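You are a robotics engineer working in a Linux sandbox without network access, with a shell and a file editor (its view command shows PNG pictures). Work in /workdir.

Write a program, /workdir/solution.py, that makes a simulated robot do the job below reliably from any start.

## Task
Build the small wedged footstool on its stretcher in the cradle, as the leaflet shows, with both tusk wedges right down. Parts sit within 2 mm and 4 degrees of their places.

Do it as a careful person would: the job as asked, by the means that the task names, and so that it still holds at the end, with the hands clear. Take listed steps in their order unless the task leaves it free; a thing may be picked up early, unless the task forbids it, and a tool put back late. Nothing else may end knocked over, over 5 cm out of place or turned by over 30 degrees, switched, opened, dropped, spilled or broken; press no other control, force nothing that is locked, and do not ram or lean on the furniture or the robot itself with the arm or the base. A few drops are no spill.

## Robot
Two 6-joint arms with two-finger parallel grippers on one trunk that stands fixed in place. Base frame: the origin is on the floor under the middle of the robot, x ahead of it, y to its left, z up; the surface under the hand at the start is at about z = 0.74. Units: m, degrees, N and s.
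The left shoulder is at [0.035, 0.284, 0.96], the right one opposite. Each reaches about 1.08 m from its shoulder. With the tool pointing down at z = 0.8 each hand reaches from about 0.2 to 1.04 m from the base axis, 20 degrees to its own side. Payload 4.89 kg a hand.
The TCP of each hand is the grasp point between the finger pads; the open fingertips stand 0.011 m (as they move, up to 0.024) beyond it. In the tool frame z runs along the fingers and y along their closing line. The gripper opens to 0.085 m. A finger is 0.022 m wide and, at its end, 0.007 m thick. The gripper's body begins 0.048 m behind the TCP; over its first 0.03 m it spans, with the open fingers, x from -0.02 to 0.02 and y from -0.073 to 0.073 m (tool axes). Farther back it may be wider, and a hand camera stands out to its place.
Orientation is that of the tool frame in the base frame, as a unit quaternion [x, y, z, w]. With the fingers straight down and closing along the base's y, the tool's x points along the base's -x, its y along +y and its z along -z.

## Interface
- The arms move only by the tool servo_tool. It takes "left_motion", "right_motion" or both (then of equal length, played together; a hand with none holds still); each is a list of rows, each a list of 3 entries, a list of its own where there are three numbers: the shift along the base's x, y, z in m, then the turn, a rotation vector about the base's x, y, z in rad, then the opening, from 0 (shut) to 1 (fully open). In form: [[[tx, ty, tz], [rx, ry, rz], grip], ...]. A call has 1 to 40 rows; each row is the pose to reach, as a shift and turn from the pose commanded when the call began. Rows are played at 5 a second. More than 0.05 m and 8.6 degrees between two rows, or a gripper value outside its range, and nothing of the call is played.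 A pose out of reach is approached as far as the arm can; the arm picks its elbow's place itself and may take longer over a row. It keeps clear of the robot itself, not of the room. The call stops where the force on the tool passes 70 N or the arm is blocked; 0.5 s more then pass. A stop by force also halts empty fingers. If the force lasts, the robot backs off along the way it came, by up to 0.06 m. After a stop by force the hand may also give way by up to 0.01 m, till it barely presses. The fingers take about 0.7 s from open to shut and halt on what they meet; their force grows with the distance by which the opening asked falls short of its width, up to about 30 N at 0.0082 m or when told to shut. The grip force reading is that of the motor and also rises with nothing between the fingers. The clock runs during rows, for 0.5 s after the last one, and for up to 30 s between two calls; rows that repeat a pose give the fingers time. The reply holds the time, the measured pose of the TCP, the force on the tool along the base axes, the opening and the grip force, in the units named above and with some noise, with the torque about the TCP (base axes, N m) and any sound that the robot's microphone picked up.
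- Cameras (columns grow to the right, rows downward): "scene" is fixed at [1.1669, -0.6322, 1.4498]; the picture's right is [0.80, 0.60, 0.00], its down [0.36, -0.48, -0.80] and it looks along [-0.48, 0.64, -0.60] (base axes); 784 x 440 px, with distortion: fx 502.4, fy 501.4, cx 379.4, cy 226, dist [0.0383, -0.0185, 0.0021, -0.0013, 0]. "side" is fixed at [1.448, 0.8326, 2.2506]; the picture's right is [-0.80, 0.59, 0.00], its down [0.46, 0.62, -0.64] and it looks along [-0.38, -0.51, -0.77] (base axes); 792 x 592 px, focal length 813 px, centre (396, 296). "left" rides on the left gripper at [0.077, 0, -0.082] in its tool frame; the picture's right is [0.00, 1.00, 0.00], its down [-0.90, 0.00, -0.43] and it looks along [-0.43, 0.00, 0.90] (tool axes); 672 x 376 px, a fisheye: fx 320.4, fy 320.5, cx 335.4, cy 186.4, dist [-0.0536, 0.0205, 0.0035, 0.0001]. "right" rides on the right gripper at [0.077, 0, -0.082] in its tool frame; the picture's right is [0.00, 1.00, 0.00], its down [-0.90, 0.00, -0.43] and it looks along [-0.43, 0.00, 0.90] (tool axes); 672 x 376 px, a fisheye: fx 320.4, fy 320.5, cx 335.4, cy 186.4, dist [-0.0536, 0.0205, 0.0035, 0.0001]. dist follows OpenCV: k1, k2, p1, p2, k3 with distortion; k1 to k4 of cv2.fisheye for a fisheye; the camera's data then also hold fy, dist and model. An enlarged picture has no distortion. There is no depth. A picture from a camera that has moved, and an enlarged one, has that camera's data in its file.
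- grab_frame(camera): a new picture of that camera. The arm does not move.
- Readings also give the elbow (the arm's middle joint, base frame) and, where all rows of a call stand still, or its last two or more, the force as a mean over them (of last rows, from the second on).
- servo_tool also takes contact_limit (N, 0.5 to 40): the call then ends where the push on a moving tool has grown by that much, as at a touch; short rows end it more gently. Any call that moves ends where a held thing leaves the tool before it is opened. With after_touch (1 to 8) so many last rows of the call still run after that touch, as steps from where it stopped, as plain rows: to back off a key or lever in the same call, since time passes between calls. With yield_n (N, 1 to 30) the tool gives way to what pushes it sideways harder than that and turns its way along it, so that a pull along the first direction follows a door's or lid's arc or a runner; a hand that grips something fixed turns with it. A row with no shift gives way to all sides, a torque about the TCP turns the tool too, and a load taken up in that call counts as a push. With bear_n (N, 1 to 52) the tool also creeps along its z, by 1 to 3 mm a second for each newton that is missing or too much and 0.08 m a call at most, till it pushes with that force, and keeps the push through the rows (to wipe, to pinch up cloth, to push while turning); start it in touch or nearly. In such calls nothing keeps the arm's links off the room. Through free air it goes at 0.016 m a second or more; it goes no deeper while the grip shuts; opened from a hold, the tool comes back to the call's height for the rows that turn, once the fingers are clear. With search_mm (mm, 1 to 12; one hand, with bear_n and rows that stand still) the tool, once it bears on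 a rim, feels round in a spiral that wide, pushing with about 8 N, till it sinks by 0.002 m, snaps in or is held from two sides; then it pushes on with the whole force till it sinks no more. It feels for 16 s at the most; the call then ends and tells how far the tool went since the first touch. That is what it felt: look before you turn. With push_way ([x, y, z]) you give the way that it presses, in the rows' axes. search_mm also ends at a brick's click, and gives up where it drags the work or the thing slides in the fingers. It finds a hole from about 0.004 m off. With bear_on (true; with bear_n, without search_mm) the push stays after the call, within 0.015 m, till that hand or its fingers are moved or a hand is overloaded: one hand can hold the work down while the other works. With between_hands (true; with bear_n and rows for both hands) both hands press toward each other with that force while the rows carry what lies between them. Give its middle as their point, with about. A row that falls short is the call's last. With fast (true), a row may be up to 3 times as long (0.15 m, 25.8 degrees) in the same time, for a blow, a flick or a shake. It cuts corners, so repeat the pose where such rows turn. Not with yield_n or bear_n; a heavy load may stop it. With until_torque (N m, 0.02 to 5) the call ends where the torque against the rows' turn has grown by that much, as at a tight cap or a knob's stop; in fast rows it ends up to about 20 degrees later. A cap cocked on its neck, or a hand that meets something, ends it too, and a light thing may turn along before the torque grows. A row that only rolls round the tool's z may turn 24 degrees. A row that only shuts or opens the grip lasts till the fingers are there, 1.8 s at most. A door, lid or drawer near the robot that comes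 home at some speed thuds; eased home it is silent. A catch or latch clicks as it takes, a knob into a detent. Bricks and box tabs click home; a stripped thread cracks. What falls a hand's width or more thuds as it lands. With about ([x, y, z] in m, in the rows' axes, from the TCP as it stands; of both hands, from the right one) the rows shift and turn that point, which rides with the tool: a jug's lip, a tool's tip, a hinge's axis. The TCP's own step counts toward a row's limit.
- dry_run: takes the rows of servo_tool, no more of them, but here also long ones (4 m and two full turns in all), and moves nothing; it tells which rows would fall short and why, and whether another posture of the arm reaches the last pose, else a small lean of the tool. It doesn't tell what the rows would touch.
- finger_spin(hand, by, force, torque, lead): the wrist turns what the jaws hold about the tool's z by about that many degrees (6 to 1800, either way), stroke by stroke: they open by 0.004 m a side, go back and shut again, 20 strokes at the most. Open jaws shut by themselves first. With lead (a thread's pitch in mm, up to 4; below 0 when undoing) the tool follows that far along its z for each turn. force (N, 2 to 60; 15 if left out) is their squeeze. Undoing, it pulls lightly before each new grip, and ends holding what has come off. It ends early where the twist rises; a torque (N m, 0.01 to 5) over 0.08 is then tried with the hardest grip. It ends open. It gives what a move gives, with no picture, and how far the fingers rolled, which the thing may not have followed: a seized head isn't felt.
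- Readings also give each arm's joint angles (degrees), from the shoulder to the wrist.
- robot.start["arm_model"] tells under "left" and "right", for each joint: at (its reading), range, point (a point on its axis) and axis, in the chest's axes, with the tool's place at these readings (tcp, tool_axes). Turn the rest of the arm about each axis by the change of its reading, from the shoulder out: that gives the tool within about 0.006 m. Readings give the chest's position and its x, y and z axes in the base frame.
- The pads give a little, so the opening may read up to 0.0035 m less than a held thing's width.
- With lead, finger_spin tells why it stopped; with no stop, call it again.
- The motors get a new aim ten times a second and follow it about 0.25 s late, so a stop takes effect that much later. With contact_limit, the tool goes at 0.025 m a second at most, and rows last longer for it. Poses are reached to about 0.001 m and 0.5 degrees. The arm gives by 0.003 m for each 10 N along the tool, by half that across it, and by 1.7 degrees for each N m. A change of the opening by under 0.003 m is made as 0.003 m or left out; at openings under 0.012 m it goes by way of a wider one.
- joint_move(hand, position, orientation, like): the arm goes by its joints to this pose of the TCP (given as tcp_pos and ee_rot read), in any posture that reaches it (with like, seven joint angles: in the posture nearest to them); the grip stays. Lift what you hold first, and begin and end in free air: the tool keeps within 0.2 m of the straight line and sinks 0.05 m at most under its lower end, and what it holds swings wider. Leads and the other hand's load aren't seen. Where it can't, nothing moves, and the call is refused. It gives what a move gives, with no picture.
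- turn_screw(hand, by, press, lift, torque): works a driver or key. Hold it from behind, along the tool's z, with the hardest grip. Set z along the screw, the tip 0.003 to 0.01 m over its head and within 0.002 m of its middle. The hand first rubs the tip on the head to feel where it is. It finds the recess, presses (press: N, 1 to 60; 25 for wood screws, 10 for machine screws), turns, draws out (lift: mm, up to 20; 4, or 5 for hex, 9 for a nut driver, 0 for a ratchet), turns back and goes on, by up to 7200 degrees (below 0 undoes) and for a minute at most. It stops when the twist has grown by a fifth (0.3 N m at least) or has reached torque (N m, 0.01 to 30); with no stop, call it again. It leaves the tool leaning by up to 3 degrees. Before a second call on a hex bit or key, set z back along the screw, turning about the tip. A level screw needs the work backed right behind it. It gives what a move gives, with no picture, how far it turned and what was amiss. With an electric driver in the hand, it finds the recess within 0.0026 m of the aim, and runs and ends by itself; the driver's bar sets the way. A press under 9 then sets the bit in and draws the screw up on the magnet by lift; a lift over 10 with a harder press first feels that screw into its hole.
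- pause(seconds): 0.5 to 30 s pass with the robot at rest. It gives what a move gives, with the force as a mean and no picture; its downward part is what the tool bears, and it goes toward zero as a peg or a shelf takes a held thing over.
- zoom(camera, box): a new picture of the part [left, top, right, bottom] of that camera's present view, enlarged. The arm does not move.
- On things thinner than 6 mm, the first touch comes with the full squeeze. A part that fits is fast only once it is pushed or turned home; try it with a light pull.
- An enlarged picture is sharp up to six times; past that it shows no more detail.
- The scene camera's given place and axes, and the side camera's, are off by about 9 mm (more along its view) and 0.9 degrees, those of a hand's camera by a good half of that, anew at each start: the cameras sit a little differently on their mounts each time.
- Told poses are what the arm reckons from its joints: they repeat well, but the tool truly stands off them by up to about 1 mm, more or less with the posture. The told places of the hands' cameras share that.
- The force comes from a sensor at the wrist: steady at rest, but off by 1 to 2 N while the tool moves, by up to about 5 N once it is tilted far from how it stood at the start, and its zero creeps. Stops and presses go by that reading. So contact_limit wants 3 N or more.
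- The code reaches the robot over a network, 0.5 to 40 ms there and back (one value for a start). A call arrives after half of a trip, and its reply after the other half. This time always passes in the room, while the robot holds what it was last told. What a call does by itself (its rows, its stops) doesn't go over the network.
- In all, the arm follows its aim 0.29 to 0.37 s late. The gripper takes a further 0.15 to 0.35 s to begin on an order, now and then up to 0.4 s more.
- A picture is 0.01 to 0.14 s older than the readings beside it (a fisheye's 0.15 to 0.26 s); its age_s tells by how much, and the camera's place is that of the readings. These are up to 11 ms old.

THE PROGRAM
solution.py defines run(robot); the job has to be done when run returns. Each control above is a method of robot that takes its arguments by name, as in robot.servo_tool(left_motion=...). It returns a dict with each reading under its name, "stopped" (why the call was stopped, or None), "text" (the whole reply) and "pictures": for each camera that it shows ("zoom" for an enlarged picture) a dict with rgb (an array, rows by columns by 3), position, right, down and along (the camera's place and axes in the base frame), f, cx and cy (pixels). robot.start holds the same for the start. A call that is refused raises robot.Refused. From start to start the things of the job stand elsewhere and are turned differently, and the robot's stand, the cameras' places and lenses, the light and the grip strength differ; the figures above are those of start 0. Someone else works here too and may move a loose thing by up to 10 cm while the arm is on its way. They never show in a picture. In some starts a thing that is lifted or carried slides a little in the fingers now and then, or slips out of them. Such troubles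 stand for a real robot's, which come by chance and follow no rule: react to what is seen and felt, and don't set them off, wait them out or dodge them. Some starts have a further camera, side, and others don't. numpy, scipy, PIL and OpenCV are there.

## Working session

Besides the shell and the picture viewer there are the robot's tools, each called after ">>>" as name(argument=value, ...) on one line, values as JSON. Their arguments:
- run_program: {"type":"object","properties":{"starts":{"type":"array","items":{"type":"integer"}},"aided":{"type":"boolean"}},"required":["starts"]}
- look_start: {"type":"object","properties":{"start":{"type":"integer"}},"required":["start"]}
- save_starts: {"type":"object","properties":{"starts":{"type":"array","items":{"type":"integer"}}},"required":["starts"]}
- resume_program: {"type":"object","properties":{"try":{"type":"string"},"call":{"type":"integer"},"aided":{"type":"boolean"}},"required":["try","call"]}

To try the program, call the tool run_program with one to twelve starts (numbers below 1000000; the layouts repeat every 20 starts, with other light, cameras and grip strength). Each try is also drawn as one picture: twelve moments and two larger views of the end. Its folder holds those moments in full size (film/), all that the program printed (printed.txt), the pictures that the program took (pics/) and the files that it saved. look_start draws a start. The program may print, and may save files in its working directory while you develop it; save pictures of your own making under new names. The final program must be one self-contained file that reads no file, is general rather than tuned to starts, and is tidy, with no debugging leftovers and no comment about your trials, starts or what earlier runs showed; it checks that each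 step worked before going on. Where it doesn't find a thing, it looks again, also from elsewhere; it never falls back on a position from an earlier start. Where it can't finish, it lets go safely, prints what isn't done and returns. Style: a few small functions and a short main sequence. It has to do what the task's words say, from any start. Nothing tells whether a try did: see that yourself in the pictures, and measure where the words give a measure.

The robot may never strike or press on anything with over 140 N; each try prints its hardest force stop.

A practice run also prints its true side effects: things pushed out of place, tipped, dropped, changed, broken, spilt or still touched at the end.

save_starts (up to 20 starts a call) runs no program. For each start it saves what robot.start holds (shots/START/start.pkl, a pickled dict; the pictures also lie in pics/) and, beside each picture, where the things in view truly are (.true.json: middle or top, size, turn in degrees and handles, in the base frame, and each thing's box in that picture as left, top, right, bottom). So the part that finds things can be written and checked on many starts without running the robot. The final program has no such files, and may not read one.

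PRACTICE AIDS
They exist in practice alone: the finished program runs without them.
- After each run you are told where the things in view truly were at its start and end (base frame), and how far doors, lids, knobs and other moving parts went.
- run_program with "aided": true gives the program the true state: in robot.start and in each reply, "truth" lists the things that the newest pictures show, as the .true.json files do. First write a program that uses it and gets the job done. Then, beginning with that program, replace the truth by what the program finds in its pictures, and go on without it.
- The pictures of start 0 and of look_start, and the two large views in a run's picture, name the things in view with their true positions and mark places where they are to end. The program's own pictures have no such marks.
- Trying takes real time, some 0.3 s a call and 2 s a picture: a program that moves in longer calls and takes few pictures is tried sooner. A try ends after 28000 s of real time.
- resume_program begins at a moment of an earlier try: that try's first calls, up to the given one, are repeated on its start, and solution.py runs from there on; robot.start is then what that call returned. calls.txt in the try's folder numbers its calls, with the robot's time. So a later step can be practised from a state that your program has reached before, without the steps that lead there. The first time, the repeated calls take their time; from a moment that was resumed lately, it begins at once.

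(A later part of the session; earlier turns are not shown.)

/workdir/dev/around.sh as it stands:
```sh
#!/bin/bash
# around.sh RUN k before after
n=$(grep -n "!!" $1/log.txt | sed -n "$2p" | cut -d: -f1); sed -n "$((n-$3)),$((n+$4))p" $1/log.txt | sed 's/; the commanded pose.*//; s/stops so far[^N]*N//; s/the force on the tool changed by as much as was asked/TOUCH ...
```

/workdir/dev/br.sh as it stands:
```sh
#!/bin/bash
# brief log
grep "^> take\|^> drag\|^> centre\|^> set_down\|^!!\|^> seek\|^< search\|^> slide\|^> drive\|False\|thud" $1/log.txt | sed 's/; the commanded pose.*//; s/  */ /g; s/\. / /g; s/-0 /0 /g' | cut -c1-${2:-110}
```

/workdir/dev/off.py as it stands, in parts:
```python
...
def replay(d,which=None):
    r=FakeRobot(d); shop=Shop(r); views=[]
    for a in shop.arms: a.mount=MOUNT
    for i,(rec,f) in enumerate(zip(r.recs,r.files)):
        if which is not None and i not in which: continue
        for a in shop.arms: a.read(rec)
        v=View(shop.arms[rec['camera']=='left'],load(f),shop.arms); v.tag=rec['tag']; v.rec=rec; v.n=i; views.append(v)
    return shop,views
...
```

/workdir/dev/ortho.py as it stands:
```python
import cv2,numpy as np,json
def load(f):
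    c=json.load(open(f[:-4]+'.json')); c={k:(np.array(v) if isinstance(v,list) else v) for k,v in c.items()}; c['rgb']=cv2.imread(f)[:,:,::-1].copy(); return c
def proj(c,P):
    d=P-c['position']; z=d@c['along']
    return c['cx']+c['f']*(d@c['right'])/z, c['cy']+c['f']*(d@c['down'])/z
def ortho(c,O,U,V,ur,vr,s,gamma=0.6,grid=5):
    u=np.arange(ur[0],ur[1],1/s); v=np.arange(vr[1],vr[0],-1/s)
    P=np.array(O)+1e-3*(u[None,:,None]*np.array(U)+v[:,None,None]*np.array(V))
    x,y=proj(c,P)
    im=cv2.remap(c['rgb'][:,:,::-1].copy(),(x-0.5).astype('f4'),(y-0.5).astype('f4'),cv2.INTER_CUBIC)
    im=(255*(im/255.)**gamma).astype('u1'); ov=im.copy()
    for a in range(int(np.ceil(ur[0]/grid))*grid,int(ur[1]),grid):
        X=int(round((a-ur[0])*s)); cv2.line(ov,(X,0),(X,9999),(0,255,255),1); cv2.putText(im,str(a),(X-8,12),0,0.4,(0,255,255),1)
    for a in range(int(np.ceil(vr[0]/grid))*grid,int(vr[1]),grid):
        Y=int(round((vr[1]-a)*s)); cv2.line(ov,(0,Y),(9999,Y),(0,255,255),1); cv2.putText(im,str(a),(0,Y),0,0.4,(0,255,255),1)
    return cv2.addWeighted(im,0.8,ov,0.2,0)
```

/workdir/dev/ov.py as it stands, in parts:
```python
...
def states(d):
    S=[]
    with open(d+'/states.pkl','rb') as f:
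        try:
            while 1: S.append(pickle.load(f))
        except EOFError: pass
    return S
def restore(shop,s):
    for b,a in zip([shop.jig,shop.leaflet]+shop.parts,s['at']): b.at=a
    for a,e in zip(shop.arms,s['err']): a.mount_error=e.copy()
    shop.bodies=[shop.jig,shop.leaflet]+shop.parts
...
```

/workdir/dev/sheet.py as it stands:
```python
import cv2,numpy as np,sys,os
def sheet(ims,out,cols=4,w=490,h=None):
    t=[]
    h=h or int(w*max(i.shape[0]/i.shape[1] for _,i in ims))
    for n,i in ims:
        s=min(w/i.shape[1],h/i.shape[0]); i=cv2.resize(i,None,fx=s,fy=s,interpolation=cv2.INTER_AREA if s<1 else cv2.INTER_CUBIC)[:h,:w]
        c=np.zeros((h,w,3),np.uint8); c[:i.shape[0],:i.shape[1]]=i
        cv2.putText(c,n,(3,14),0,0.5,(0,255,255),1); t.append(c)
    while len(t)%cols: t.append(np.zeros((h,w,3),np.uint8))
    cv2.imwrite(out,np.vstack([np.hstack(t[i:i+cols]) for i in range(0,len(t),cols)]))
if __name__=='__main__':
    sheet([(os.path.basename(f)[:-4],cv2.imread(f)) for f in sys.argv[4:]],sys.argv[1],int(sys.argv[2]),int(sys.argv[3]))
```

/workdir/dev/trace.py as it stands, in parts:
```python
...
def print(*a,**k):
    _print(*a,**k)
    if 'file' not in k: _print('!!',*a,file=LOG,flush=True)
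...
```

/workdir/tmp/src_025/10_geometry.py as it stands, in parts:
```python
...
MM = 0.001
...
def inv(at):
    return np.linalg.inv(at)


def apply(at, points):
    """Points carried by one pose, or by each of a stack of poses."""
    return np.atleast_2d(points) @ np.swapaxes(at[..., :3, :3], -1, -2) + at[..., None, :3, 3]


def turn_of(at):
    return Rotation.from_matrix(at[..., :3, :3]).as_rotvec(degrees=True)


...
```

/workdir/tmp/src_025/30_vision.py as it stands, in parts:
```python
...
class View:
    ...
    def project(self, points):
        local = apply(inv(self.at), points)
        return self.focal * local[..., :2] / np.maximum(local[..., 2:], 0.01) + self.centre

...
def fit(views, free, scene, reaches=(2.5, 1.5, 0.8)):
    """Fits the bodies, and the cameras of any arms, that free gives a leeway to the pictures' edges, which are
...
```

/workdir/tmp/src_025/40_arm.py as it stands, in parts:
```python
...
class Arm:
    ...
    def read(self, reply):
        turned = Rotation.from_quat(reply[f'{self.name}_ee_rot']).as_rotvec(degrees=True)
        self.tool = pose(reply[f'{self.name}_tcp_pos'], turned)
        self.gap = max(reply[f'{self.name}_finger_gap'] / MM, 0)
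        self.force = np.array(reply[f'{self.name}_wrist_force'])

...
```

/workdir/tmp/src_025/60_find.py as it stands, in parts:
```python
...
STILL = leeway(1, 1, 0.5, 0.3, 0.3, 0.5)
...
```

View /workdir/runs/026_start100/film.png

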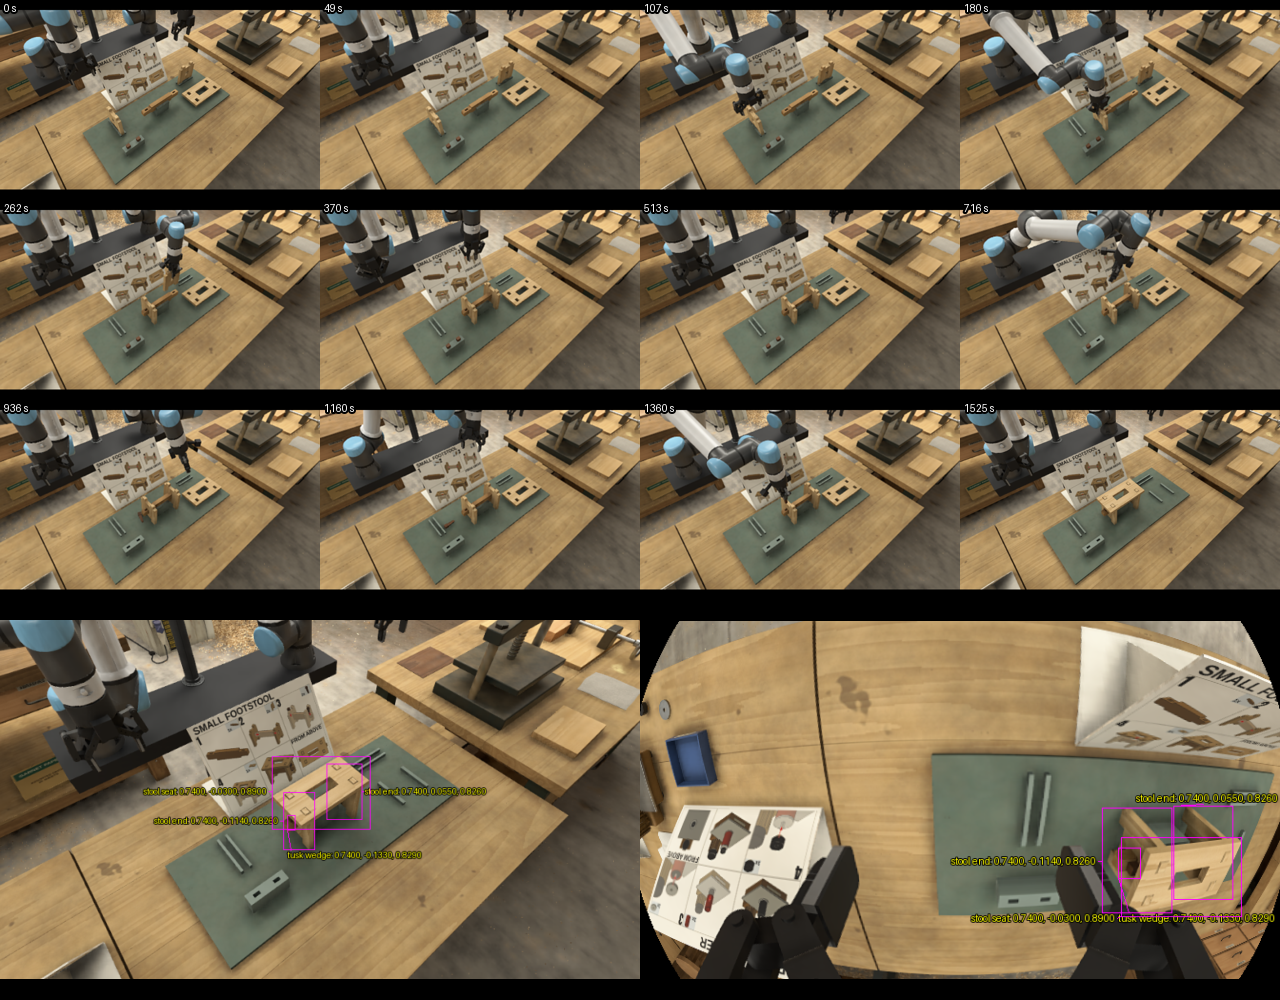

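>>> run_program(starts=[212,213,214,215,216,217,218,219,220,221,224,225])

```text
start 212: the program ran to its end; ended at 1421 s after 549 calls; force stops 0; side effects: none; picture: runs/027_start212/film.png
truly, at the start (base frame, m): stool end middle [0.68, -0.295, 0.826], turned 90.0 degrees; stool end middle [0.655, 0.26, 0.826], turned -180.0 degrees; tusk wedge middle [0.84, -0.32, 0.788], turned 90.0 degrees; tusk wedge middle [0.84, -0.26, 0.788], turned 90.0 degrees; stool seat middle [0.805, 0.265, 0.772], turned 90.0 degrees; stool stretcher middle [0.74, -0.03, 0.828], turned 90.0 degrees; footstool leaflet middle [0.472, -0.03, 0.873], turned 90.0 degrees; footstool jig board middle [0.76, -0.03, 0.783], turned 90.0 degrees
truly, at the end (base frame, m): stool end middle [0.74, -0.115, 0.826], turned 91.0 degrees; stool end middle [0.739, 0.054, 0.826], turned 91.0 degrees; tusk wedge middle [0.741, -0.134, 0.829], turned -90.0 degrees; tusk wedge middle [0.739, 0.073, 0.829], turned 91.0 degrees; stool seat middle [0.74, -0.03, 0.89], turned 91.0 degrees
Mishap: stopped in row 7 (right hand): the held thing left the tool; the commanded pose is now the measured one
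Mishap: stopped in row 14 (right hand): the held thing left the tool; the commanded pose is now the measured one
The footstool is built.
time 1420.7 pictures 173 cpu 152

start 213: the program ran to its end; ended at 816 s after 320 calls; force stops 0; side effects: none; picture: runs/027_start213/film.png
truly, at the start (base frame, m): stool end middle [0.68, -0.295, 0.826], turned 90.0 degrees; stool end middle [0.655, 0.26, 0.826], turned -180.0 degrees; tusk wedge middle [0.84, -0.32, 0.788], turned 90.0 degrees; tusk wedge middle [0.84, -0.26, 0.788], turned 90.0 degrees; stool seat middle [0.805, 0.265, 0.772], turned 90.0 degrees; footstool leaflet middle [0.472, -0.03, 0.873], turned 90.0 degrees; stool stretcher middle [0.74, -0.03, 0.828], turned 90.0 degrees
truly, at the end (base frame, m): stool end middle [0.741, -0.113, 0.826], turned 90.0 degrees; stool end middle [0.74, 0.056, 0.826], turned -90.0 degrees; tusk wedge middle [0.74, 0.074, 0.83], turned 90.0 degrees; tusk wedge middle [0.741, -0.132, 0.829], turned -90.0 degrees; stool seat middle [0.74, -0.029, 0.89], turned 91.0 degrees
The footstool is built.
time 816.1 pictures 94 cpu 79

start 214: the program ran to its end; ended at 1314 s after 528 calls; force stops 0; side effects: none; picture: runs/027_start214/film.png
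truly, at the start (base frame, m): stool end middle [0.68, -0.295, 0.826], turned 90.0 degrees; stool end middle [0.655, 0.26, 0.826], turned -180.0 degrees; tusk wedge middle [0.84, -0.32, 0.788], turned 90.0 degrees; tusk wedge middle [0.84, -0.26, 0.788], turned 90.0 degrees; stool seat middle [0.805, 0.265, 0.772], turned 90.0 degrees; footstool leaflet middle [0.472, -0.03, 0.873], turned 90.0 degrees; stool stretcher middle [0.74, -0.03, 0.828], turned 90.0 degrees
truly, at the end (base frame, m): stool end middle [0.74, -0.113, 0.826], turned 90.0 degrees; stool end middle [0.739, 0.056, 0.826], turned 90.0 degrees; tusk wedge middle [0.741, -0.131, 0.829], turned -90.0 degrees; tusk wedge middle [0.739, 0.075, 0.829], turned 89.0 degrees; stool seat middle [0.74, -0.028, 0.89], turned 90.0 degrees
Mishap: stopped in row 10 (right hand): the held thing left the tool; the commanded pose is now the measured one
Mishap: stopped in row 20 (right hand): the held thing left the tool; the commanded pose is now the measured one
The footstool is built.
time 1314.4 pictures 164 cpu 153

start 215: the program ran to its end; ended at 807 s after 312 calls; force stops 0; side effects: none; picture: runs/027_start215/film.png
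truly, at the start (base frame, m): stool end middle [0.68, -0.295, 0.826], turned 90.0 degrees; stool end middle [0.655, 0.26, 0.826], turned -180.0 degrees; tusk wedge middle [0.84, -0.32, 0.788], turned 90.0 degrees; tusk wedge middle [0.84, -0.26, 0.788], turned 90.0 degrees; stool seat middle [0.805, 0.265, 0.772], turned 90.0 degrees; footstool leaflet middle [0.472, -0.03, 0.873], turned 90.0 degrees; stool stretcher middle [0.74, -0.03, 0.828], turned 90.0 degrees; footstool jig board middle [0.76, -0.03, 0.783], turned 90.0 degrees
truly, at the end (base frame, m): stool end middle [0.74, -0.114, 0.826], turned 90.0 degrees; stool end middle [0.74, 0.054, 0.826], turned -90.0 degrees; tusk wedge middle [0.74, -0.133, 0.829], turned -90.0 degrees; tusk wedge middle [0.74, 0.073, 0.829], turned 90.0 degrees; stool seat middle [0.74, -0.03, 0.89], turned 90.0 degrees
The footstool is built.
time 807.4 pictures 92 cpu 75

start 216: the program ran to its end; ended at 791 s after 310 calls; force stops 0; side effects: none; picture: runs/027_start216/film.png
truly, at the start (base frame, m): stool end middle [0.68, -0.295, 0.826], turned 90.0 degrees; stool end middle [0.655, 0.26, 0.826], turned -180.0 degrees; tusk wedge middle [0.84, -0.32, 0.788], turned 90.0 degrees; tusk wedge middle [0.84, -0.26, 0.788], turned 90.0 degrees; stool seat middle [0.805, 0.265, 0.772], turned 90.0 degrees; footstool leaflet middle [0.472, -0.03, 0.873], turned 90.0 degrees; stool stretcher middle [0.74, -0.03, 0.828], turned 90.0 degrees
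truly, at the end (base frame, m): stool end middle [0.74, -0.115, 0.826], turned 90.0 degrees; stool end middle [0.739, 0.054, 0.826], turned -89.0 degrees; tusk wedge middle [0.74, -0.134, 0.829], turned -90.0 degrees; tusk wedge middle [0.739, 0.073, 0.83], turned 90.0 degrees; stool seat middle [0.739, -0.031, 0.89], turned 91.0 degrees
The footstool is built.
time 790.8 pictures 91 cpu 75

start 217: the program ran to its end; ended at 882 s after 346 calls; force stops 0; side effects: none; picture: runs/027_start217/film.png
truly, at the start (base frame, m): stool end middle [0.68, -0.295, 0.826], turned 90.0 degrees; stool end middle [0.655, 0.26, 0.826], turned -180.0 degrees; tusk wedge middle [0.84, -0.32, 0.788], turned 90.0 degrees; tusk wedge middle [0.84, -0.26, 0.788], turned 90.0 degrees; stool seat middle [0.805, 0.265, 0.772], turned 90.0 degrees; footstool leaflet middle [0.472, -0.03, 0.873], turned 90.0 degrees; stool stretcher middle [0.74, -0.03, 0.828], turned 90.0 degrees; footstool jig board middle [0.76, -0.03, 0.783], turned 90.0 degrees
truly, at the end (base frame, m): stool end middle [0.739, -0.114, 0.826], turned 90.0 degrees; stool end middle [0.739, 0.054, 0.826], turned 90.0 degrees; tusk wedge middle [0.74, -0.134, 0.829], turned -90.0 degrees; tusk wedge middle [0.74, 0.073, 0.829], turned 90.0 degrees; stool seat middle [0.74, -0.03, 0.89], turned 90.0 degrees
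The footstool is built.
time 882.4 pictures 99 cpu 81

start 218: the program ran to its end; ended at 789 s after 312 calls; force stops 0; side effects: none; picture: runs/027_start218/film.png
truly, at the start (base frame, m): stool end middle [0.68, -0.295, 0.826], turned 90.0 degrees; stool end middle [0.655, 0.26, 0.826], turned -180.0 degrees; tusk wedge middle [0.84, -0.32, 0.788], turned 90.0 degrees; tusk wedge middle [0.84, -0.26, 0.788], turned 90.0 degrees; stool seat middle [0.805, 0.265, 0.772], turned 90.0 degrees; stool stretcher middle [0.74, -0.03, 0.828], turned 90.0 degrees; footstool leaflet middle [0.472, -0.03, 0.873], turned 90.0 degrees; footstool jig board middle [0.76, -0.03, 0.783], turned 90.0 degrees
truly, at the end (base frame, m): stool end middle [0.739, -0.114, 0.826], turned 90.0 degrees; stool end middle [0.74, 0.055, 0.826], turned -90.0 degrees; tusk wedge middle [0.74, -0.132, 0.829], turned -90.0 degrees; tusk wedge middle [0.74, 0.074, 0.829], turned 90.0 degrees; stool seat middle [0.74, -0.029, 0.89], turned 90.0 degrees
The footstool is built.
time 788.9 pictures 91 cpu 75

start 219: the program ran to its end; ended at 992 s after 400 calls; force stops 0; side effects: none; picture: runs/027_start219/film.png
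truly, at the start (base frame, m): stool end middle [0.68, -0.295, 0.826], turned 90.0 degrees; stool end middle [0.655, 0.26, 0.826], turned -180.0 degrees; tusk wedge middle [0.84, -0.32, 0.788], turned 90.0 degrees; tusk wedge middle [0.84, -0.26, 0.788], turned 90.0 degrees; stool seat middle [0.805, 0.265, 0.772], turned 90.0 degrees; footstool leaflet middle [0.472, -0.03, 0.873], turned 90.0 degrees; stool stretcher middle [0.74, -0.03, 0.828], turned 90.0 degrees
truly, at the end (base frame, m): stool end middle [0.741, -0.115, 0.826], turned 90.0 degrees; stool end middle [0.74, 0.054, 0.826], turned -90.0 degrees; tusk wedge middle [0.741, -0.134, 0.829], turned -89.0 degrees; tusk wedge middle [0.74, 0.073, 0.829], turned 90.0 degrees; stool seat middle [0.74, -0.031, 0.89], turned 90.0 degrees
The footstool is built.
time 992.3 pictures 113 cpu 91

start 220: the program ran to its end; ended at 796 s after 309 calls; force stops 0; side effects: none; picture: runs/027_start220/film.png
truly, at the start (base frame, m): stool end middle [0.68, -0.295, 0.826], turned 90.0 degrees; stool end middle [0.655, 0.26, 0.826], turned -180.0 degrees; tusk wedge middle [0.84, -0.32, 0.788], turned 90.0 degrees; tusk wedge middle [0.84, -0.26, 0.788], turned 90.0 degrees; stool seat middle [0.805, 0.265, 0.772], turned 90.0 degrees; footstool leaflet middle [0.475, -0.025, 0.873], turned 91.0 degrees; stool stretcher middle [0.74, -0.03, 0.828], turned 90.0 degrees
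truly, at the end (base frame, m): stool end middle [0.74, -0.113, 0.826], turned 90.0 degrees; stool end middle [0.74, 0.056, 0.826], turned -90.0 degrees; tusk wedge middle [0.74, -0.131, 0.829], turned -90.0 degrees; tusk wedge middle [0.74, 0.075, 0.829], turned 91.0 degrees; stool seat middle [0.74, -0.028, 0.89], turned 90.0 degrees
The footstool is built.
time 796.4 pictures 91 cpu 75

start 221: the program ran to its end; ended at 1253 s after 486 calls; force stops 0; side effects: none; picture: runs/027_start221/film.png
truly, at the start (base frame, m): stool end middle [0.73, -0.195, 0.826], turned 90.0 degrees; stool end middle [0.705, 0.36, 0.826], turned -180.0 degrees; tusk wedge middle [0.89, -0.22, 0.788], turned 90.0 degrees; tusk wedge middle [0.89, -0.16, 0.788], turned 90.0 degrees; stool seat middle [0.855, 0.365, 0.772], turned 90.0 degrees; footstool leaflet middle [0.522, 0.07, 0.873], turned 90.0 degrees; stool stretcher middle [0.79, 0.07, 0.828], turned 90.0 degrees
truly, at the end (base frame, m): stool end middle [0.79, -0.013, 0.826], turned 90.0 degrees; stool end middle [0.789, 0.156, 0.826], turned 90.0 degrees; tusk wedge middle [0.79, -0.032, 0.829], turned -90.0 degrees; tusk wedge middle [0.789, 0.175, 0.829], turned 89.0 degrees; stool seat middle [0.79, 0.072, 0.89], turned 90.0 degrees; footstool leaflet middle [0.522, 0.07, 0.873], turned 90.0 degrees
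Mishap: stopped in row 21 (right hand): the held thing left the tool; the commanded pose is now the measured one
Mishap: the fingers met something before they were round the wedge
The footstool is built.
time 1252.7 pictures 144 cpu 143

start 224: the program ran to its end; ended at 1759 s after 688 calls; force stops 0; side effects: none; picture: runs/027_start224/film.png
truly, at the start (base frame, m): stool end middle [0.78, -0.245, 0.826], turned 90.0 degrees; stool end middle [0.755, 0.31, 0.826], turned -180.0 degrees; tusk wedge middle [0.94, -0.27, 0.788], turned 90.0 degrees; tusk wedge middle [0.94, -0.21, 0.788], turned 90.0 degrees; stool seat middle [0.905, 0.315, 0.772], turned 90.0 degrees; footstool leaflet middle [0.572, 0.02, 0.873], turned 90.0 degrees; stool stretcher middle [0.84, 0.02, 0.828], turned 90.0 degrees; footstool jig board middle [0.86, 0.02, 0.783], turned 90.0 degrees
truly, at the end (base frame, m): stool end middle [0.84, -0.065, 0.826], turned 91.0 degrees; stool end middle [0.84, 0.104, 0.826], turned 90.0 degrees; tusk wedge middle [0.84, -0.084, 0.829], turned -90.0 degrees; tusk wedge middle [0.839, 0.122, 0.83], turned 90.0 degrees; stool seat middle [0.839, 0.018, 0.89], turned 90.0 degrees
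Mishap: stopped in row 15 (left hand): the held thing left the tool; the commanded pose is now the measured one
Mishap: the fingers met something before they were round the seat
Mishap: the fingers met something before they were round the seat
Mishap: the fingers met something before they were round the seat
Mishap: the fingers met something before they were round the seat
Mishap: the fingers met something before they were round the seat
The footstool is built.
time 1759.1 pictures 205 cpu 195

start 225: the program ran to its end; ended at 802 s after 314 calls; force stops 0; side effects: none; picture: runs/027_start225/film.png
truly, at the start (base frame, m): stool end middle [0.73, -0.345, 0.826], turned 90.0 degrees; stool end middle [0.705, 0.21, 0.826], turned -180.0 degrees; tusk wedge middle [0.89, -0.37, 0.788], turned 90.0 degrees; tusk wedge middle [0.89, -0.31, 0.788], turned 90.0 degrees; stool seat middle [0.855, 0.215, 0.772], turned 90.0 degrees; footstool leaflet middle [0.522, -0.08, 0.873], turned 90.0 degrees
truly, at the end (base frame, m): stool end middle [0.79, -0.165, 0.826], turned 90.0 degrees; stool end middle [0.79, 0.004, 0.826], turned 90.0 degrees; tusk wedge middle [0.789, 0.023, 0.829], turned 89.0 degrees; tusk wedge middle [0.79, -0.183, 0.829], turned -90.0 degrees; stool seat middle [0.79, -0.08, 0.89], turned 90.0 degrees; footstool leaflet middle [0.522, -0.08, 0.873], turned 90.0 degrees
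truly, parts that move: veneer press platen slides from 0 (shut) to 50 (open) mm: 0 at the start, 0 to 0 on the way, 0 at the end
The footstool is built.
time 801.6 pictures 90 cpu 75
```

```bash
cd /workdir && for s in 212 213 214 215 216 217 218 219 220 221 224 225; do echo "== $s"; grep "== STEP\|^> centre" runs/027_start$s/log.txt | awk '{ if ($1==">") printf "CENTRE "; else {sub(/.*str \[ */,""); split($0,a," "); printf "%s ", a[1]} } END {print ""}'; done; dev/br.sh runs/027_start224 150 | tail -42
```

```text
== 212
-0.2 -0.2 0.6 0.6 0.3 1. 1. 0.3 -0.9 -0.4 -0.4 -0.4 0.5 0.2 -0.9 
== 213
-0.1 -0.1 -0.6 -0.6 1.6 1.4 1.1 1.3 2. 2.2 CENTRE 1.2 
== 214
-0.1 -0.1 -0.5 -0.5 1.1 1.3 1.3 1.2 1.2 1.2 1.9 1.8 2. 1.9 1.5 
== 215
0.1 0.1 0.6 0.6 -0.9 0.5 -0.5 -0.3 -0.4 -1.2 
== 216
0.2 0.2 -1.6 -1.6 -0.6 -0.6 -0.3 -0.7 -0.5 -0.3 
== 217
0.1 0.1 -0.9 -0.9 1.8 -1.1 -0.3 0.7 -0.5 -0.7 -0.1 
== 218
-0.1 -0.1 0.2 0.2 0.7 1.3 1.4 1. 0.7 0.6 
== 219
0. 0. -0.5 -0.5 1.5 -1.5 1. 0.4 0.9 -1.3 -1.1 -1. -0.2 
== 220
-0. -0. -0.1 -0.1 1.2 1.5 1.5 1.3 1.4 1.5 
== 221
-0.1 -0.1 0.5 0.5 1.3 1.4 1.4 1.4 1.3 1.5 1.6 1.4 0.9 0.8 
== 224
0. 0. -1. -1. 1.8 -0.8 -1. -1. -1.9 -0.4 -0.7 -0.7 -0.7 -0.7 -0.9 -0.7 -0.4 
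== 225
0. 0. -0.5 -0.5 -0.2 -0.4 -0.2 0.1 0. 0. 
> take right end grasp([ 0 0 45 127 127 0.] w18 c0)
> set_down right end goal(jig [ -20 -147 74 0 0 90.])
> slide_on end 0
> take right end grasp([ 0 0 54 127 -127 0.] w18 c12)
> take left end grasp([ 0 0 45 -127 127 0.] w18 c0)
> set_down left end goal(jig [-20 146 74 0 0 -90.])
> slide_on end 1
> take left end grasp([ 0 0 54 127 127 0.] w18 c0)
> slide_on end 0
> take right end grasp([ 0 0 54 127 -127 0.] w18 c12)
> take right wedge grasp([ 5 0 41 180 0 0.] w16 c0)
> set_down right wedge goal(stretcher [-104 0 2 0 0 180.])
> drive_wedge wedge 0
> take right wedge grasp([ 0 7 43 116 116 -21.] w18.7 c26)
> set_down right wedge goal(stretcher [104 0 2 0 0 0.])
> drive_wedge wedge 1
> take left seat grasp([ 0 40 7 0 180 0.] w43 c0)
> set_down left seat goal(stretcher [ 0 0 62 0 0 0.])
!! Mishap: stopped in row 15 (left hand): the held thing left the tool
< search True 5.2s
> seek seat
< search True 2.6s
> take left seat grasp([ 0 40 7 0 180 0.] w43 c0)
!! Mishap: the fingers met something before they were round the seat
> take left seat grasp([ 0 40 7 0 180 0.] w43 c0)
!! Mishap: the fingers met something before they were round the seat
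> take left seat grasp([ 0 40 7 0 180 0.] w43 c0)
!! Mishap: the fingers met something before they were round the seat
> take left seat grasp([ 0 40 7 0 180 0.] w43 c0)
!! Mishap: the fingers met something before they were round the seat
> take left seat grasp([ 0 40 7 0 180 0.] w43 c0)
!! Mishap: the fingers met something before they were round the seat
> take left seat grasp([ 2 -40 6 -178 0 23.] w43 c4)
> set_down left seat goal(stretcher [ 0 0 62 0 0 0.])
!! The footstool is built.
!! time 1759.1 pictures 205 cpu 195
```

View /workdir/runs/027_start224/film.png

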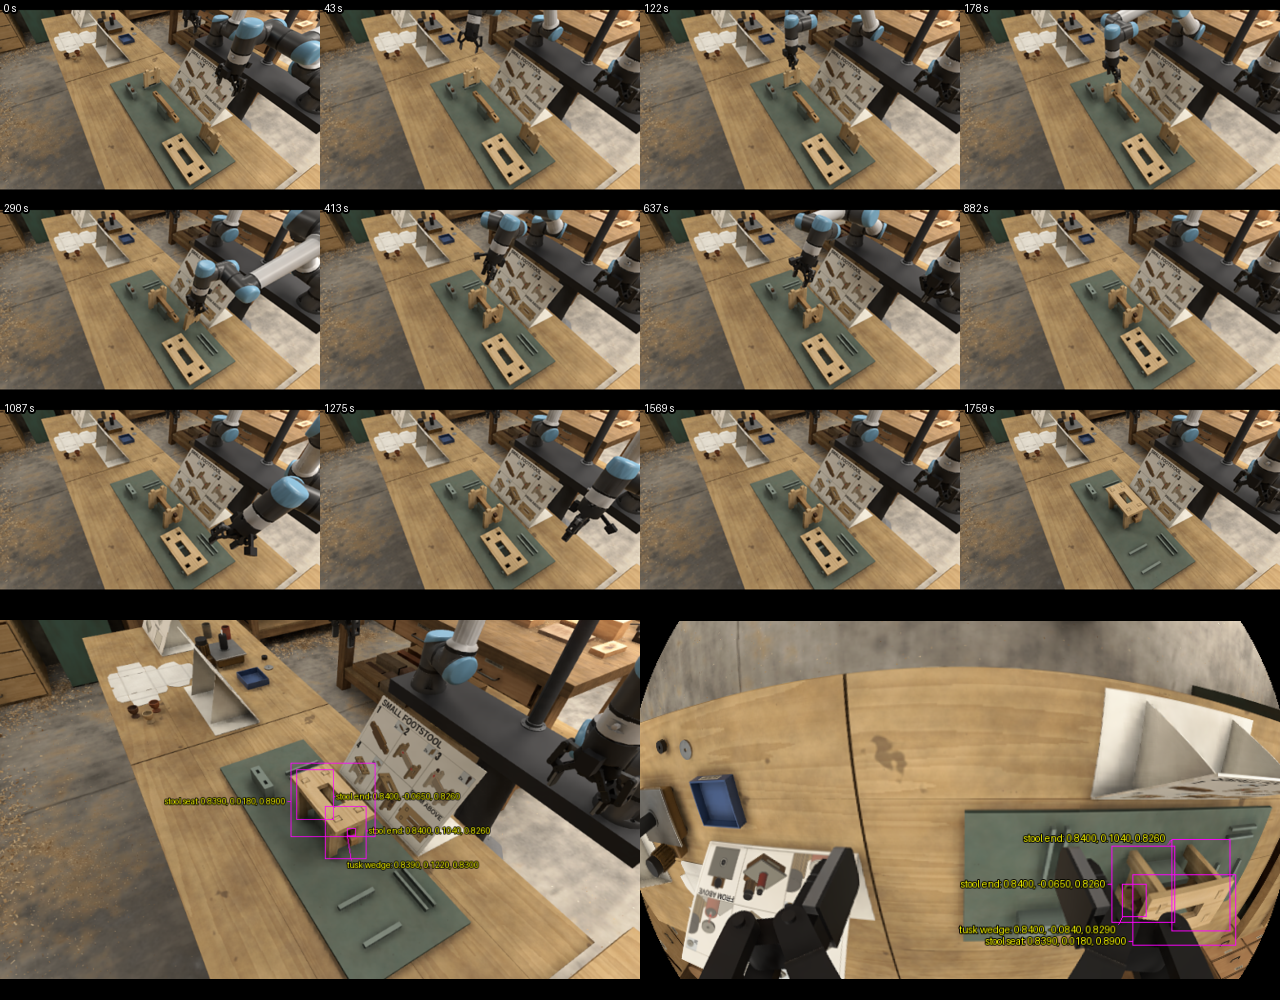

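```bash
cd /workdir && dev/around.sh runs/027_start224 2 14 1; dev/around.sh runs/027_start224 3 5 0; dev/around.sh runs/027_start224 6 5 0; python - <<'E'
import pickle,sys
sys.path.insert(0,'/workdir')
import numpy as np
src=''.join(open(f'/workdir/src/{n}').read() for n in sorted(__import__('os').listdir('/workdir/src')) if n.endswith('.py'))
exec(src)
np.set_printoptions(precision=1,suppress=True)
f=open('/workdir/runs/027_start224/states.pkl','rb')
while 1:
    try: s=pickle.load(f)
    except EOFError: break
    a=inv(s['at'][0])@s['at'][5]
    print(s['n'],a[:3,3]/MM,turn_of(a), s['at'][0][:3,3]/MM)
E
```

```text
> inspect left [seat] 2
 1002.4 left 14 [ 944.2 255.4 1041.5] F [0.9, -0.4, 0.1] gap 0.0848 0.1
1002.4 ZOOM 110 left inspect f 683.1
 1007.6 left 22 [ 633. 176.8 1041.3] F [0.7, -0.5, 0.9] gap 0.0848 0.1
 1009.4 left 6 [ 588.3 166.2 1041.6] F [1.0, -0.4, 0.5] gap 0.0848 0.1
1009.4 ZOOM 111 left inspect f 992.8
 fit seat 4 sup 0.76 moved [ 0.1 0.1 -0.2 -0. -0. 0. ] 
> take left seat grasp([ -0. 40. 7. 0. 180. 0.] w43 c0)
 1014.0 left 16 [850. 274.6 838.1] F [-0.5, -0.1, -0.1] gap 0.0848 0.2
1014.0 ZOOM 112 left take f 156.7
 fit seat 1 sup 0.80 moved [ 0. -0.1 0.1 -0. -0. -0. ] 
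 1016.0 left 3 [850. 274.6 838.1] F [-0.6, -0.1, -0.3] gap 0.0528 0.0
 1019.3 left 15 5 [849.5 274.9 784.9] F [-2.0, -0.4, 1.2] gap 0.0528 0.1 stopped in row 14 (left hand): TOUCH
 1021.8 left 9 [849.5 274.8 838.7] F [0.3, 0.1, -0.1] gap 0.0528 0.0
!! Mishap: the fingers met something before they were round the seat
> stand_clear
1149.8 ZOOM 129 left take f 156.7
 fit seat 1 sup 0.81 moved [-0.1 0.1 0. 0. -0. -0. ] 
 1151.7 left 3 [849.8 275.1 838.7] F [-0.3, -0.7, 0.4] gap 0.0528 0.0
 1155.2 left 16 5 [849.8 274.9 784.4] F [-1.2, -0.8, 1.2] gap 0.0528 0.1 stopped in row 15 (left hand): TOUCH
 1157.7 left 9 [849.6 274.7 838.1] F [-0.1, -1.0, -1.0] gap 0.0528 0.0
!! Mishap: the fingers met something before they were round the seat
1553.2 ZOOM 180 left take f 156.7
 fit seat 1 sup 0.80 moved [-0.1 -0.1 0.1 0. 0. -0. ] 
 1555.1 left 3 [849.9 274.6 838.5] F [-0.1, -0.2, -0.3] gap 0.0531 0.0
 1558.5 left 15 5 [850.8 275.5 784.5] F [-0.5, 0.1, 1.1] gap 0.0531 0.0 stopped in row 14 (left hand): TOUCH
 1561.0 left 9 [850.2 274.4 838.4] F [0.1, 0.0, -0.1] gap 0.0531 0.1
!! Mishap: the fingers met something before they were round the seat
12 [ 45.  295.1  20.5] [-0.  0. 90.] [860.2  19.6 751.2]
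19 [ 45.  295.1  20.5] [-0.  0. 90.] [860.2  19.6 751.2]
26 [ 45.  295.1  20.5] [-0.  0. 90.] [860.2  19.6 751.2]
37 [ 45.  295.1  20.5] [-0.  0. 90.] [860.2  19.6 751.2]
44 [ 45.  295.1  20.5] [-0.  0. 90.] [860.2  19.6 751.2]
51 [ 45.  295.1  20.5] [-0.  0. 90.] [860.2  19.6 751.2]
68 [ 45.  295.1  20.5] [-0.  0. 90.] [860.2  19.6 751.2]
71 [ 45.  295.1  20.5] [-0.  0. 90.] [860.2  19.6 751.2]
84 [ 45.  295.1  20.5] [-0.  0. 90.] [860.2  19.6 751.2]
87 [ 45.  295.1  20.5] [-0.  0. 90.] [860.2  19.6 751.2]
108 [ 30.  256.   20.8] [-0.  -0.  90.7] [860.1  19.5 751.4]
125 [ 30.  255.7  20.6] [-0.  -0.  90.7] [860.2  19.6 751.2]
142 [ 30.1 255.7  20.5] [-0.  -0.  90.7] [860.2  19.5 751.6]
159 [ 30.1 256.   20.6] [-0.  -0.  90.7] [860.1  19.5 751.3]
176 [ 30.1 255.7  20.6] [-0.   0.  90.7] [860.2  19.6 751.4]
193 [ 30.1 255.7  20.6] [-0.  -0.  90.7] [860.1  19.6 752.2]
205 [-20.8  -1.1 138.3] [-0.  -0.  90.2] [860.1  19.6 752.2]
```

```bash
cd /workdir && cat dev/off.py dev/ov.py; grep -n "ZOOM" runs/027_start224/log.txt | tail -22
```

```text
import glob,json,sys,os,pickle,time
sys.path.insert(0,'/workdir/dev')
exec(''.join(open(f).read() for f in sorted(glob.glob('/workdir/src/*.py'))))
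from ortho import load
from sheet import sheet
np.set_printoptions(precision=2,suppress=True,linewidth=200)
def show(at): return np.r_[at[:3,3]/MM,turn_of(at)]
def err(e): return np.r_[e[:3]/MM,np.degrees(e[3:])]
def overlay(v,bodies,scene,k=1,crop=None,allpts=False,gamma=0.8):
    im=(255*(np.clip(v.image[:,:,::-1],0,255)/255)**gamma).astype('u1'); im=cv2.resize(im,None,fx=k,fy=k,interpolation=cv2.INTER_CUBIC); P=[]
    for b in bodies:
        ch=np.arange(len(b.shape.edges)) if allpts else v.visible_edges(b,scene)
        if not len(ch): continue
        miss,cl,px,_,_=v.match(b,ch,0.8*MM)
        p=(v.project(apply(b.placed(v),b.shape.edges[ch]))+0.5)*k-0.5; P.append(p)
        for q,m,c,x in zip(p,miss,cl,px):
            if abs(q).max()<1e4: cv2.circle(im,(int(q[0]*16),int(q[1]*16)),16,(0,255,0) if c>0.3 and abs(m)<max(0.4*MM,x) else (0,0,255),-1,cv2.LINE_AA,4)
    if crop and P:
        P=np.vstack(P); a=np.maximum(P.min(0)-crop,0).astype(int); b=(P.max(0)+crop).astype(int); im=im[a[1]:b[1],a[0]:b[0]]
    return im
class FakeRobot:
    def __init__(s,d):
        s.d=d; s.recs=[]
        with open(d+'/zooms.pkl','rb') as f:
            try:
                while 1: s.recs.append(pickle.load(f))
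            except EOFError: pass
        s.files=sorted(glob.glob(d+'/pics/*zoom.png'),key=lambda f:int(os.path.basename(f).split('_')[0])); s.start=s.recs[0]
    def grab_frame(s,camera): return {'pictures':{camera:load(s.d+'/pics/000_%s.png'%camera)}}
MOUNT=np.eye(4); MOUNT[:3,:3]=Rotation.from_matrix(np.array([[0,1,0],[-0.9028,0,-0.43],[-0.43,0,0.9028]]).T).as_matrix(); MOUNT[:3,3]=[0.0772,0,-0.081]
def replay(d,which=None):
    r=FakeRobot(d); shop=Shop(r); views=[]
    for a in shop.arms: a.mount=MOUNT
    for i,(rec,f) in enumerate(zip(r.recs,r.files)):
        if which is not None and i not in which: continue
        for a in shop.arms: a.read(rec)
        v=View(shop.arms[rec['camera']=='left'],load(f),shop.arms); v.tag=rec['tag']; v.rec=rec; v.n=i; views.append(v)
    return shop,views
def things(r):
    t=r.get('truth'); return (t['things'] if isinstance(t,dict) else t) or []
from off import *
# usage: ov.py run stateIdx names zoomIdx...
def states(d):
    S=[]
    with open(d+'/states.pkl','rb') as f:
        try:
            while 1: S.append(pickle.load(f))
        except EOFError: pass
    return S
def restore(shop,s):
    for b,a in zip([shop.jig,shop.leaflet]+shop.parts,s['at']): b.at=a
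    for a,e in zip(shop.arms,s['err']): a.mount_error=e.copy()
    shop.bodies=[shop.jig,shop.leaflet]+shop.parts
if __name__=='__main__':
    d=sys.argv[1]; si=int(sys.argv[2]); which=[int(a) for a in sys.argv[4:]]
    shop,views=replay(d,which); restore(shop,states(d)[si])
    B=[shop.parts[int(c)] for c in sys.argv[3]]
    fit(views,dict.fromkeys(B,STILL/100),shop.bodies,(1.5,0.8))
    L=[]
    for v in views:
        print(v.n,err(v.sway),[round(support([v],b,shop.bodies),2) for b in B])
        cv2.imwrite('/tmp/o%d.png'%v.n,overlay(v,B[:1],shop.bodies,3,crop=100)); L.append('/tmp/o%d.png'%v.n)
    os.system('python /workdir/dev/sheet.py /tmp/s.png %d %d '%(min(3,len(L)),500)+' '.join(L))
959:1578.0 ZOOM 183 left overview f 287.2
961:1580.2 ZOOM 184 left overview f 287.2
964:1588.2 ZOOM 185 right survey f 514.2
967:1595.4 ZOOM 186 right survey f 546.3
969:1598.5 ZOOM 187 right survey f 450.9
973:1611.5 ZOOM 188 right survey f 546.3
977:1621.7 ZOOM 189 left survey f 512.3
979:1625.5 ZOOM 190 left survey f 546.3
982:1632.1 ZOOM 191 left survey f 451.0
984:1635.1 ZOOM 192 left survey f 546.3
1000:1658.6 ZOOM 193 left inspect f 658.8
1003:1666.3 ZOOM 194 left inspect f 586.0
1009:1671.4 ZOOM 195 left inspect f 685.6
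1012:1678.5 ZOOM 196 left inspect f 996.8
1017:1685.8 ZOOM 197 left take f 156.7
1026:1695.7 ZOOM 198 left carry f 256.3
1030:1707.8 ZOOM 199 left carry f 256.3
1033:1714.7 ZOOM 200 left carry f 256.8
1038:1717.3 ZOOM 201 left aim f 156.7
1048:1730.8 ZOOM 202 left inspect f 622.0
1051:1738.5 ZOOM 203 left inspect f 624.9
1054:1748.5 ZOOM 204 left inspect f 520.4
```

```bash
cd /workdir/dev && cat ortho.py | head -40; cat > /tmp/r.py <<'E'
from ov import *
d='/workdir/runs/027_start224'
shop,views=replay(d,[189,190,191,192,195,196,198,199]); restore(shop,states(d)[15])
L=[]
for v in views:
    fit([v],{shop.jig:STILL/100},shop.bodies,(1.5,0.8))
    # ortho at the rails' top
    xs=np.arange(-30,120,0.2); ys=np.arange(205,385,0.2)
    P=np.stack(np.meshgrid(xs,ys,[12.],indexing='ij'),-1).reshape(-1,3)*MM
    px=v.project(apply(shop.jig.at,P)).reshape(len(xs),len(ys),2).astype('f4')
    im=cv2.remap(v.image[:,:,::-1].copy(),px,None,cv2.INTER_CUBIC).clip(0,255); im=(255*(im/255)**0.7).astype('u1')
    for y in range(210,385,10):
        c=int((y-205)*5); cv2.line(im,(c,0),(c,20),(0,0,255),1); cv2.putText(im,str(y),(c-14,35),0,0.45,(0,0,255))
    for y0,y1 in((230,240),(350,360)):
        cv2.rectangle(im,((y0-205)*5,100),((y1-205)*5,650),(0,0,255),1)
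    cv2.imwrite('/tmp/o%d.png'%v.n,im); L.append('/tmp/o%d.png'%v.n)
os.system('python /workdir/dev/sheet.py /tmp/s.png 3 600 '+' '.join(L[:6]))
E
PYTHONPATH=. python /tmp/r.py
```

```text
import cv2,numpy as np,json
def load(f):
    c=json.load(open(f[:-4]+'.json')); c={k:(np.array(v) if isinstance(v,list) else v) for k,v in c.items()}; c['rgb']=cv2.imread(f)[:,:,::-1].copy(); return c
def proj(c,P):
    d=P-c['position']; z=d@c['along']
    return c['cx']+c['f']*(d@c['right'])/z, c['cy']+c['f']*(d@c['down'])/z
def ortho(c,O,U,V,ur,vr,s,gamma=0.6,grid=5):
    u=np.arange(ur[0],ur[1],1/s); v=np.arange(vr[1],vr[0],-1/s)
    P=np.array(O)+1e-3*(u[None,:,None]*np.array(U)+v[:,None,None]*np.array(V))
    x,y=proj(c,P)
    im=cv2.remap(c['rgb'][:,:,::-1].copy(),(x-0.5).astype('f4'),(y-0.5).astype('f4'),cv2.INTER_CUBIC)
    im=(255*(im/255.)**gamma).astype('u1'); ov=im.copy()
    for a in range(int(np.ceil(ur[0]/grid))*grid,int(ur[1]),grid):
        X=int(round((a-ur[0])*s)); cv2.line(ov,(X,0),(X,9999),(0,255,255),1); cv2.putText(im,str(a),(X-8,12),0,0.4,(0,255,255),1)
    for a in range(int(np.ceil(vr[0]/grid))*grid,int(vr[1]),grid):
        Y=int(round((vr[1]-a)*s)); cv2.line(ov,(0,Y),(9999,Y),(0,255,255),1); cv2.putText(im,str(a),(0,Y),0,0.4,(0,255,255),1)
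    return cv2.addWeighted(im,0.8,ov,0.2,0)Traceback (most recent call last):
  File "/tmp/r.py", line 1, in <module>
    from ov import *
  File "/workdir/dev/ov.py", line 1, in <module>
    from off import *
  File "/workdir/dev/off.py", line 3, in <module>
    exec(''.join(open(f).read() for f in sorted(glob.glob('/workdir/src/*.py'))))
    ~~~~^^^^^^^^^^^^^^^^^^^^^^^^^^^^^^^^^^^^^^^^^^^^^^^^^^^^^^^^^^^^^^^^^^^^^^^^^
  File "<string>", line 11, in <module>
ModuleNotFoundError: No module named 'cv2'
```

View /tmp/s.png

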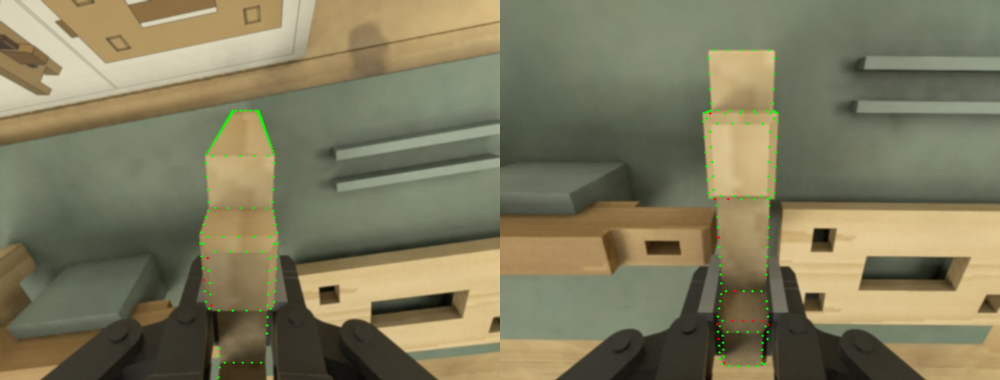

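```bash
cd /workdir/dev && PYTHONPATH=.:$PYTHONPATH python /tmp/r.py; ls -la /tmp/s.png
```

```text
-rw-r--r-- 1 agent agent 1372294 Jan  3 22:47 /tmp/s.png
```

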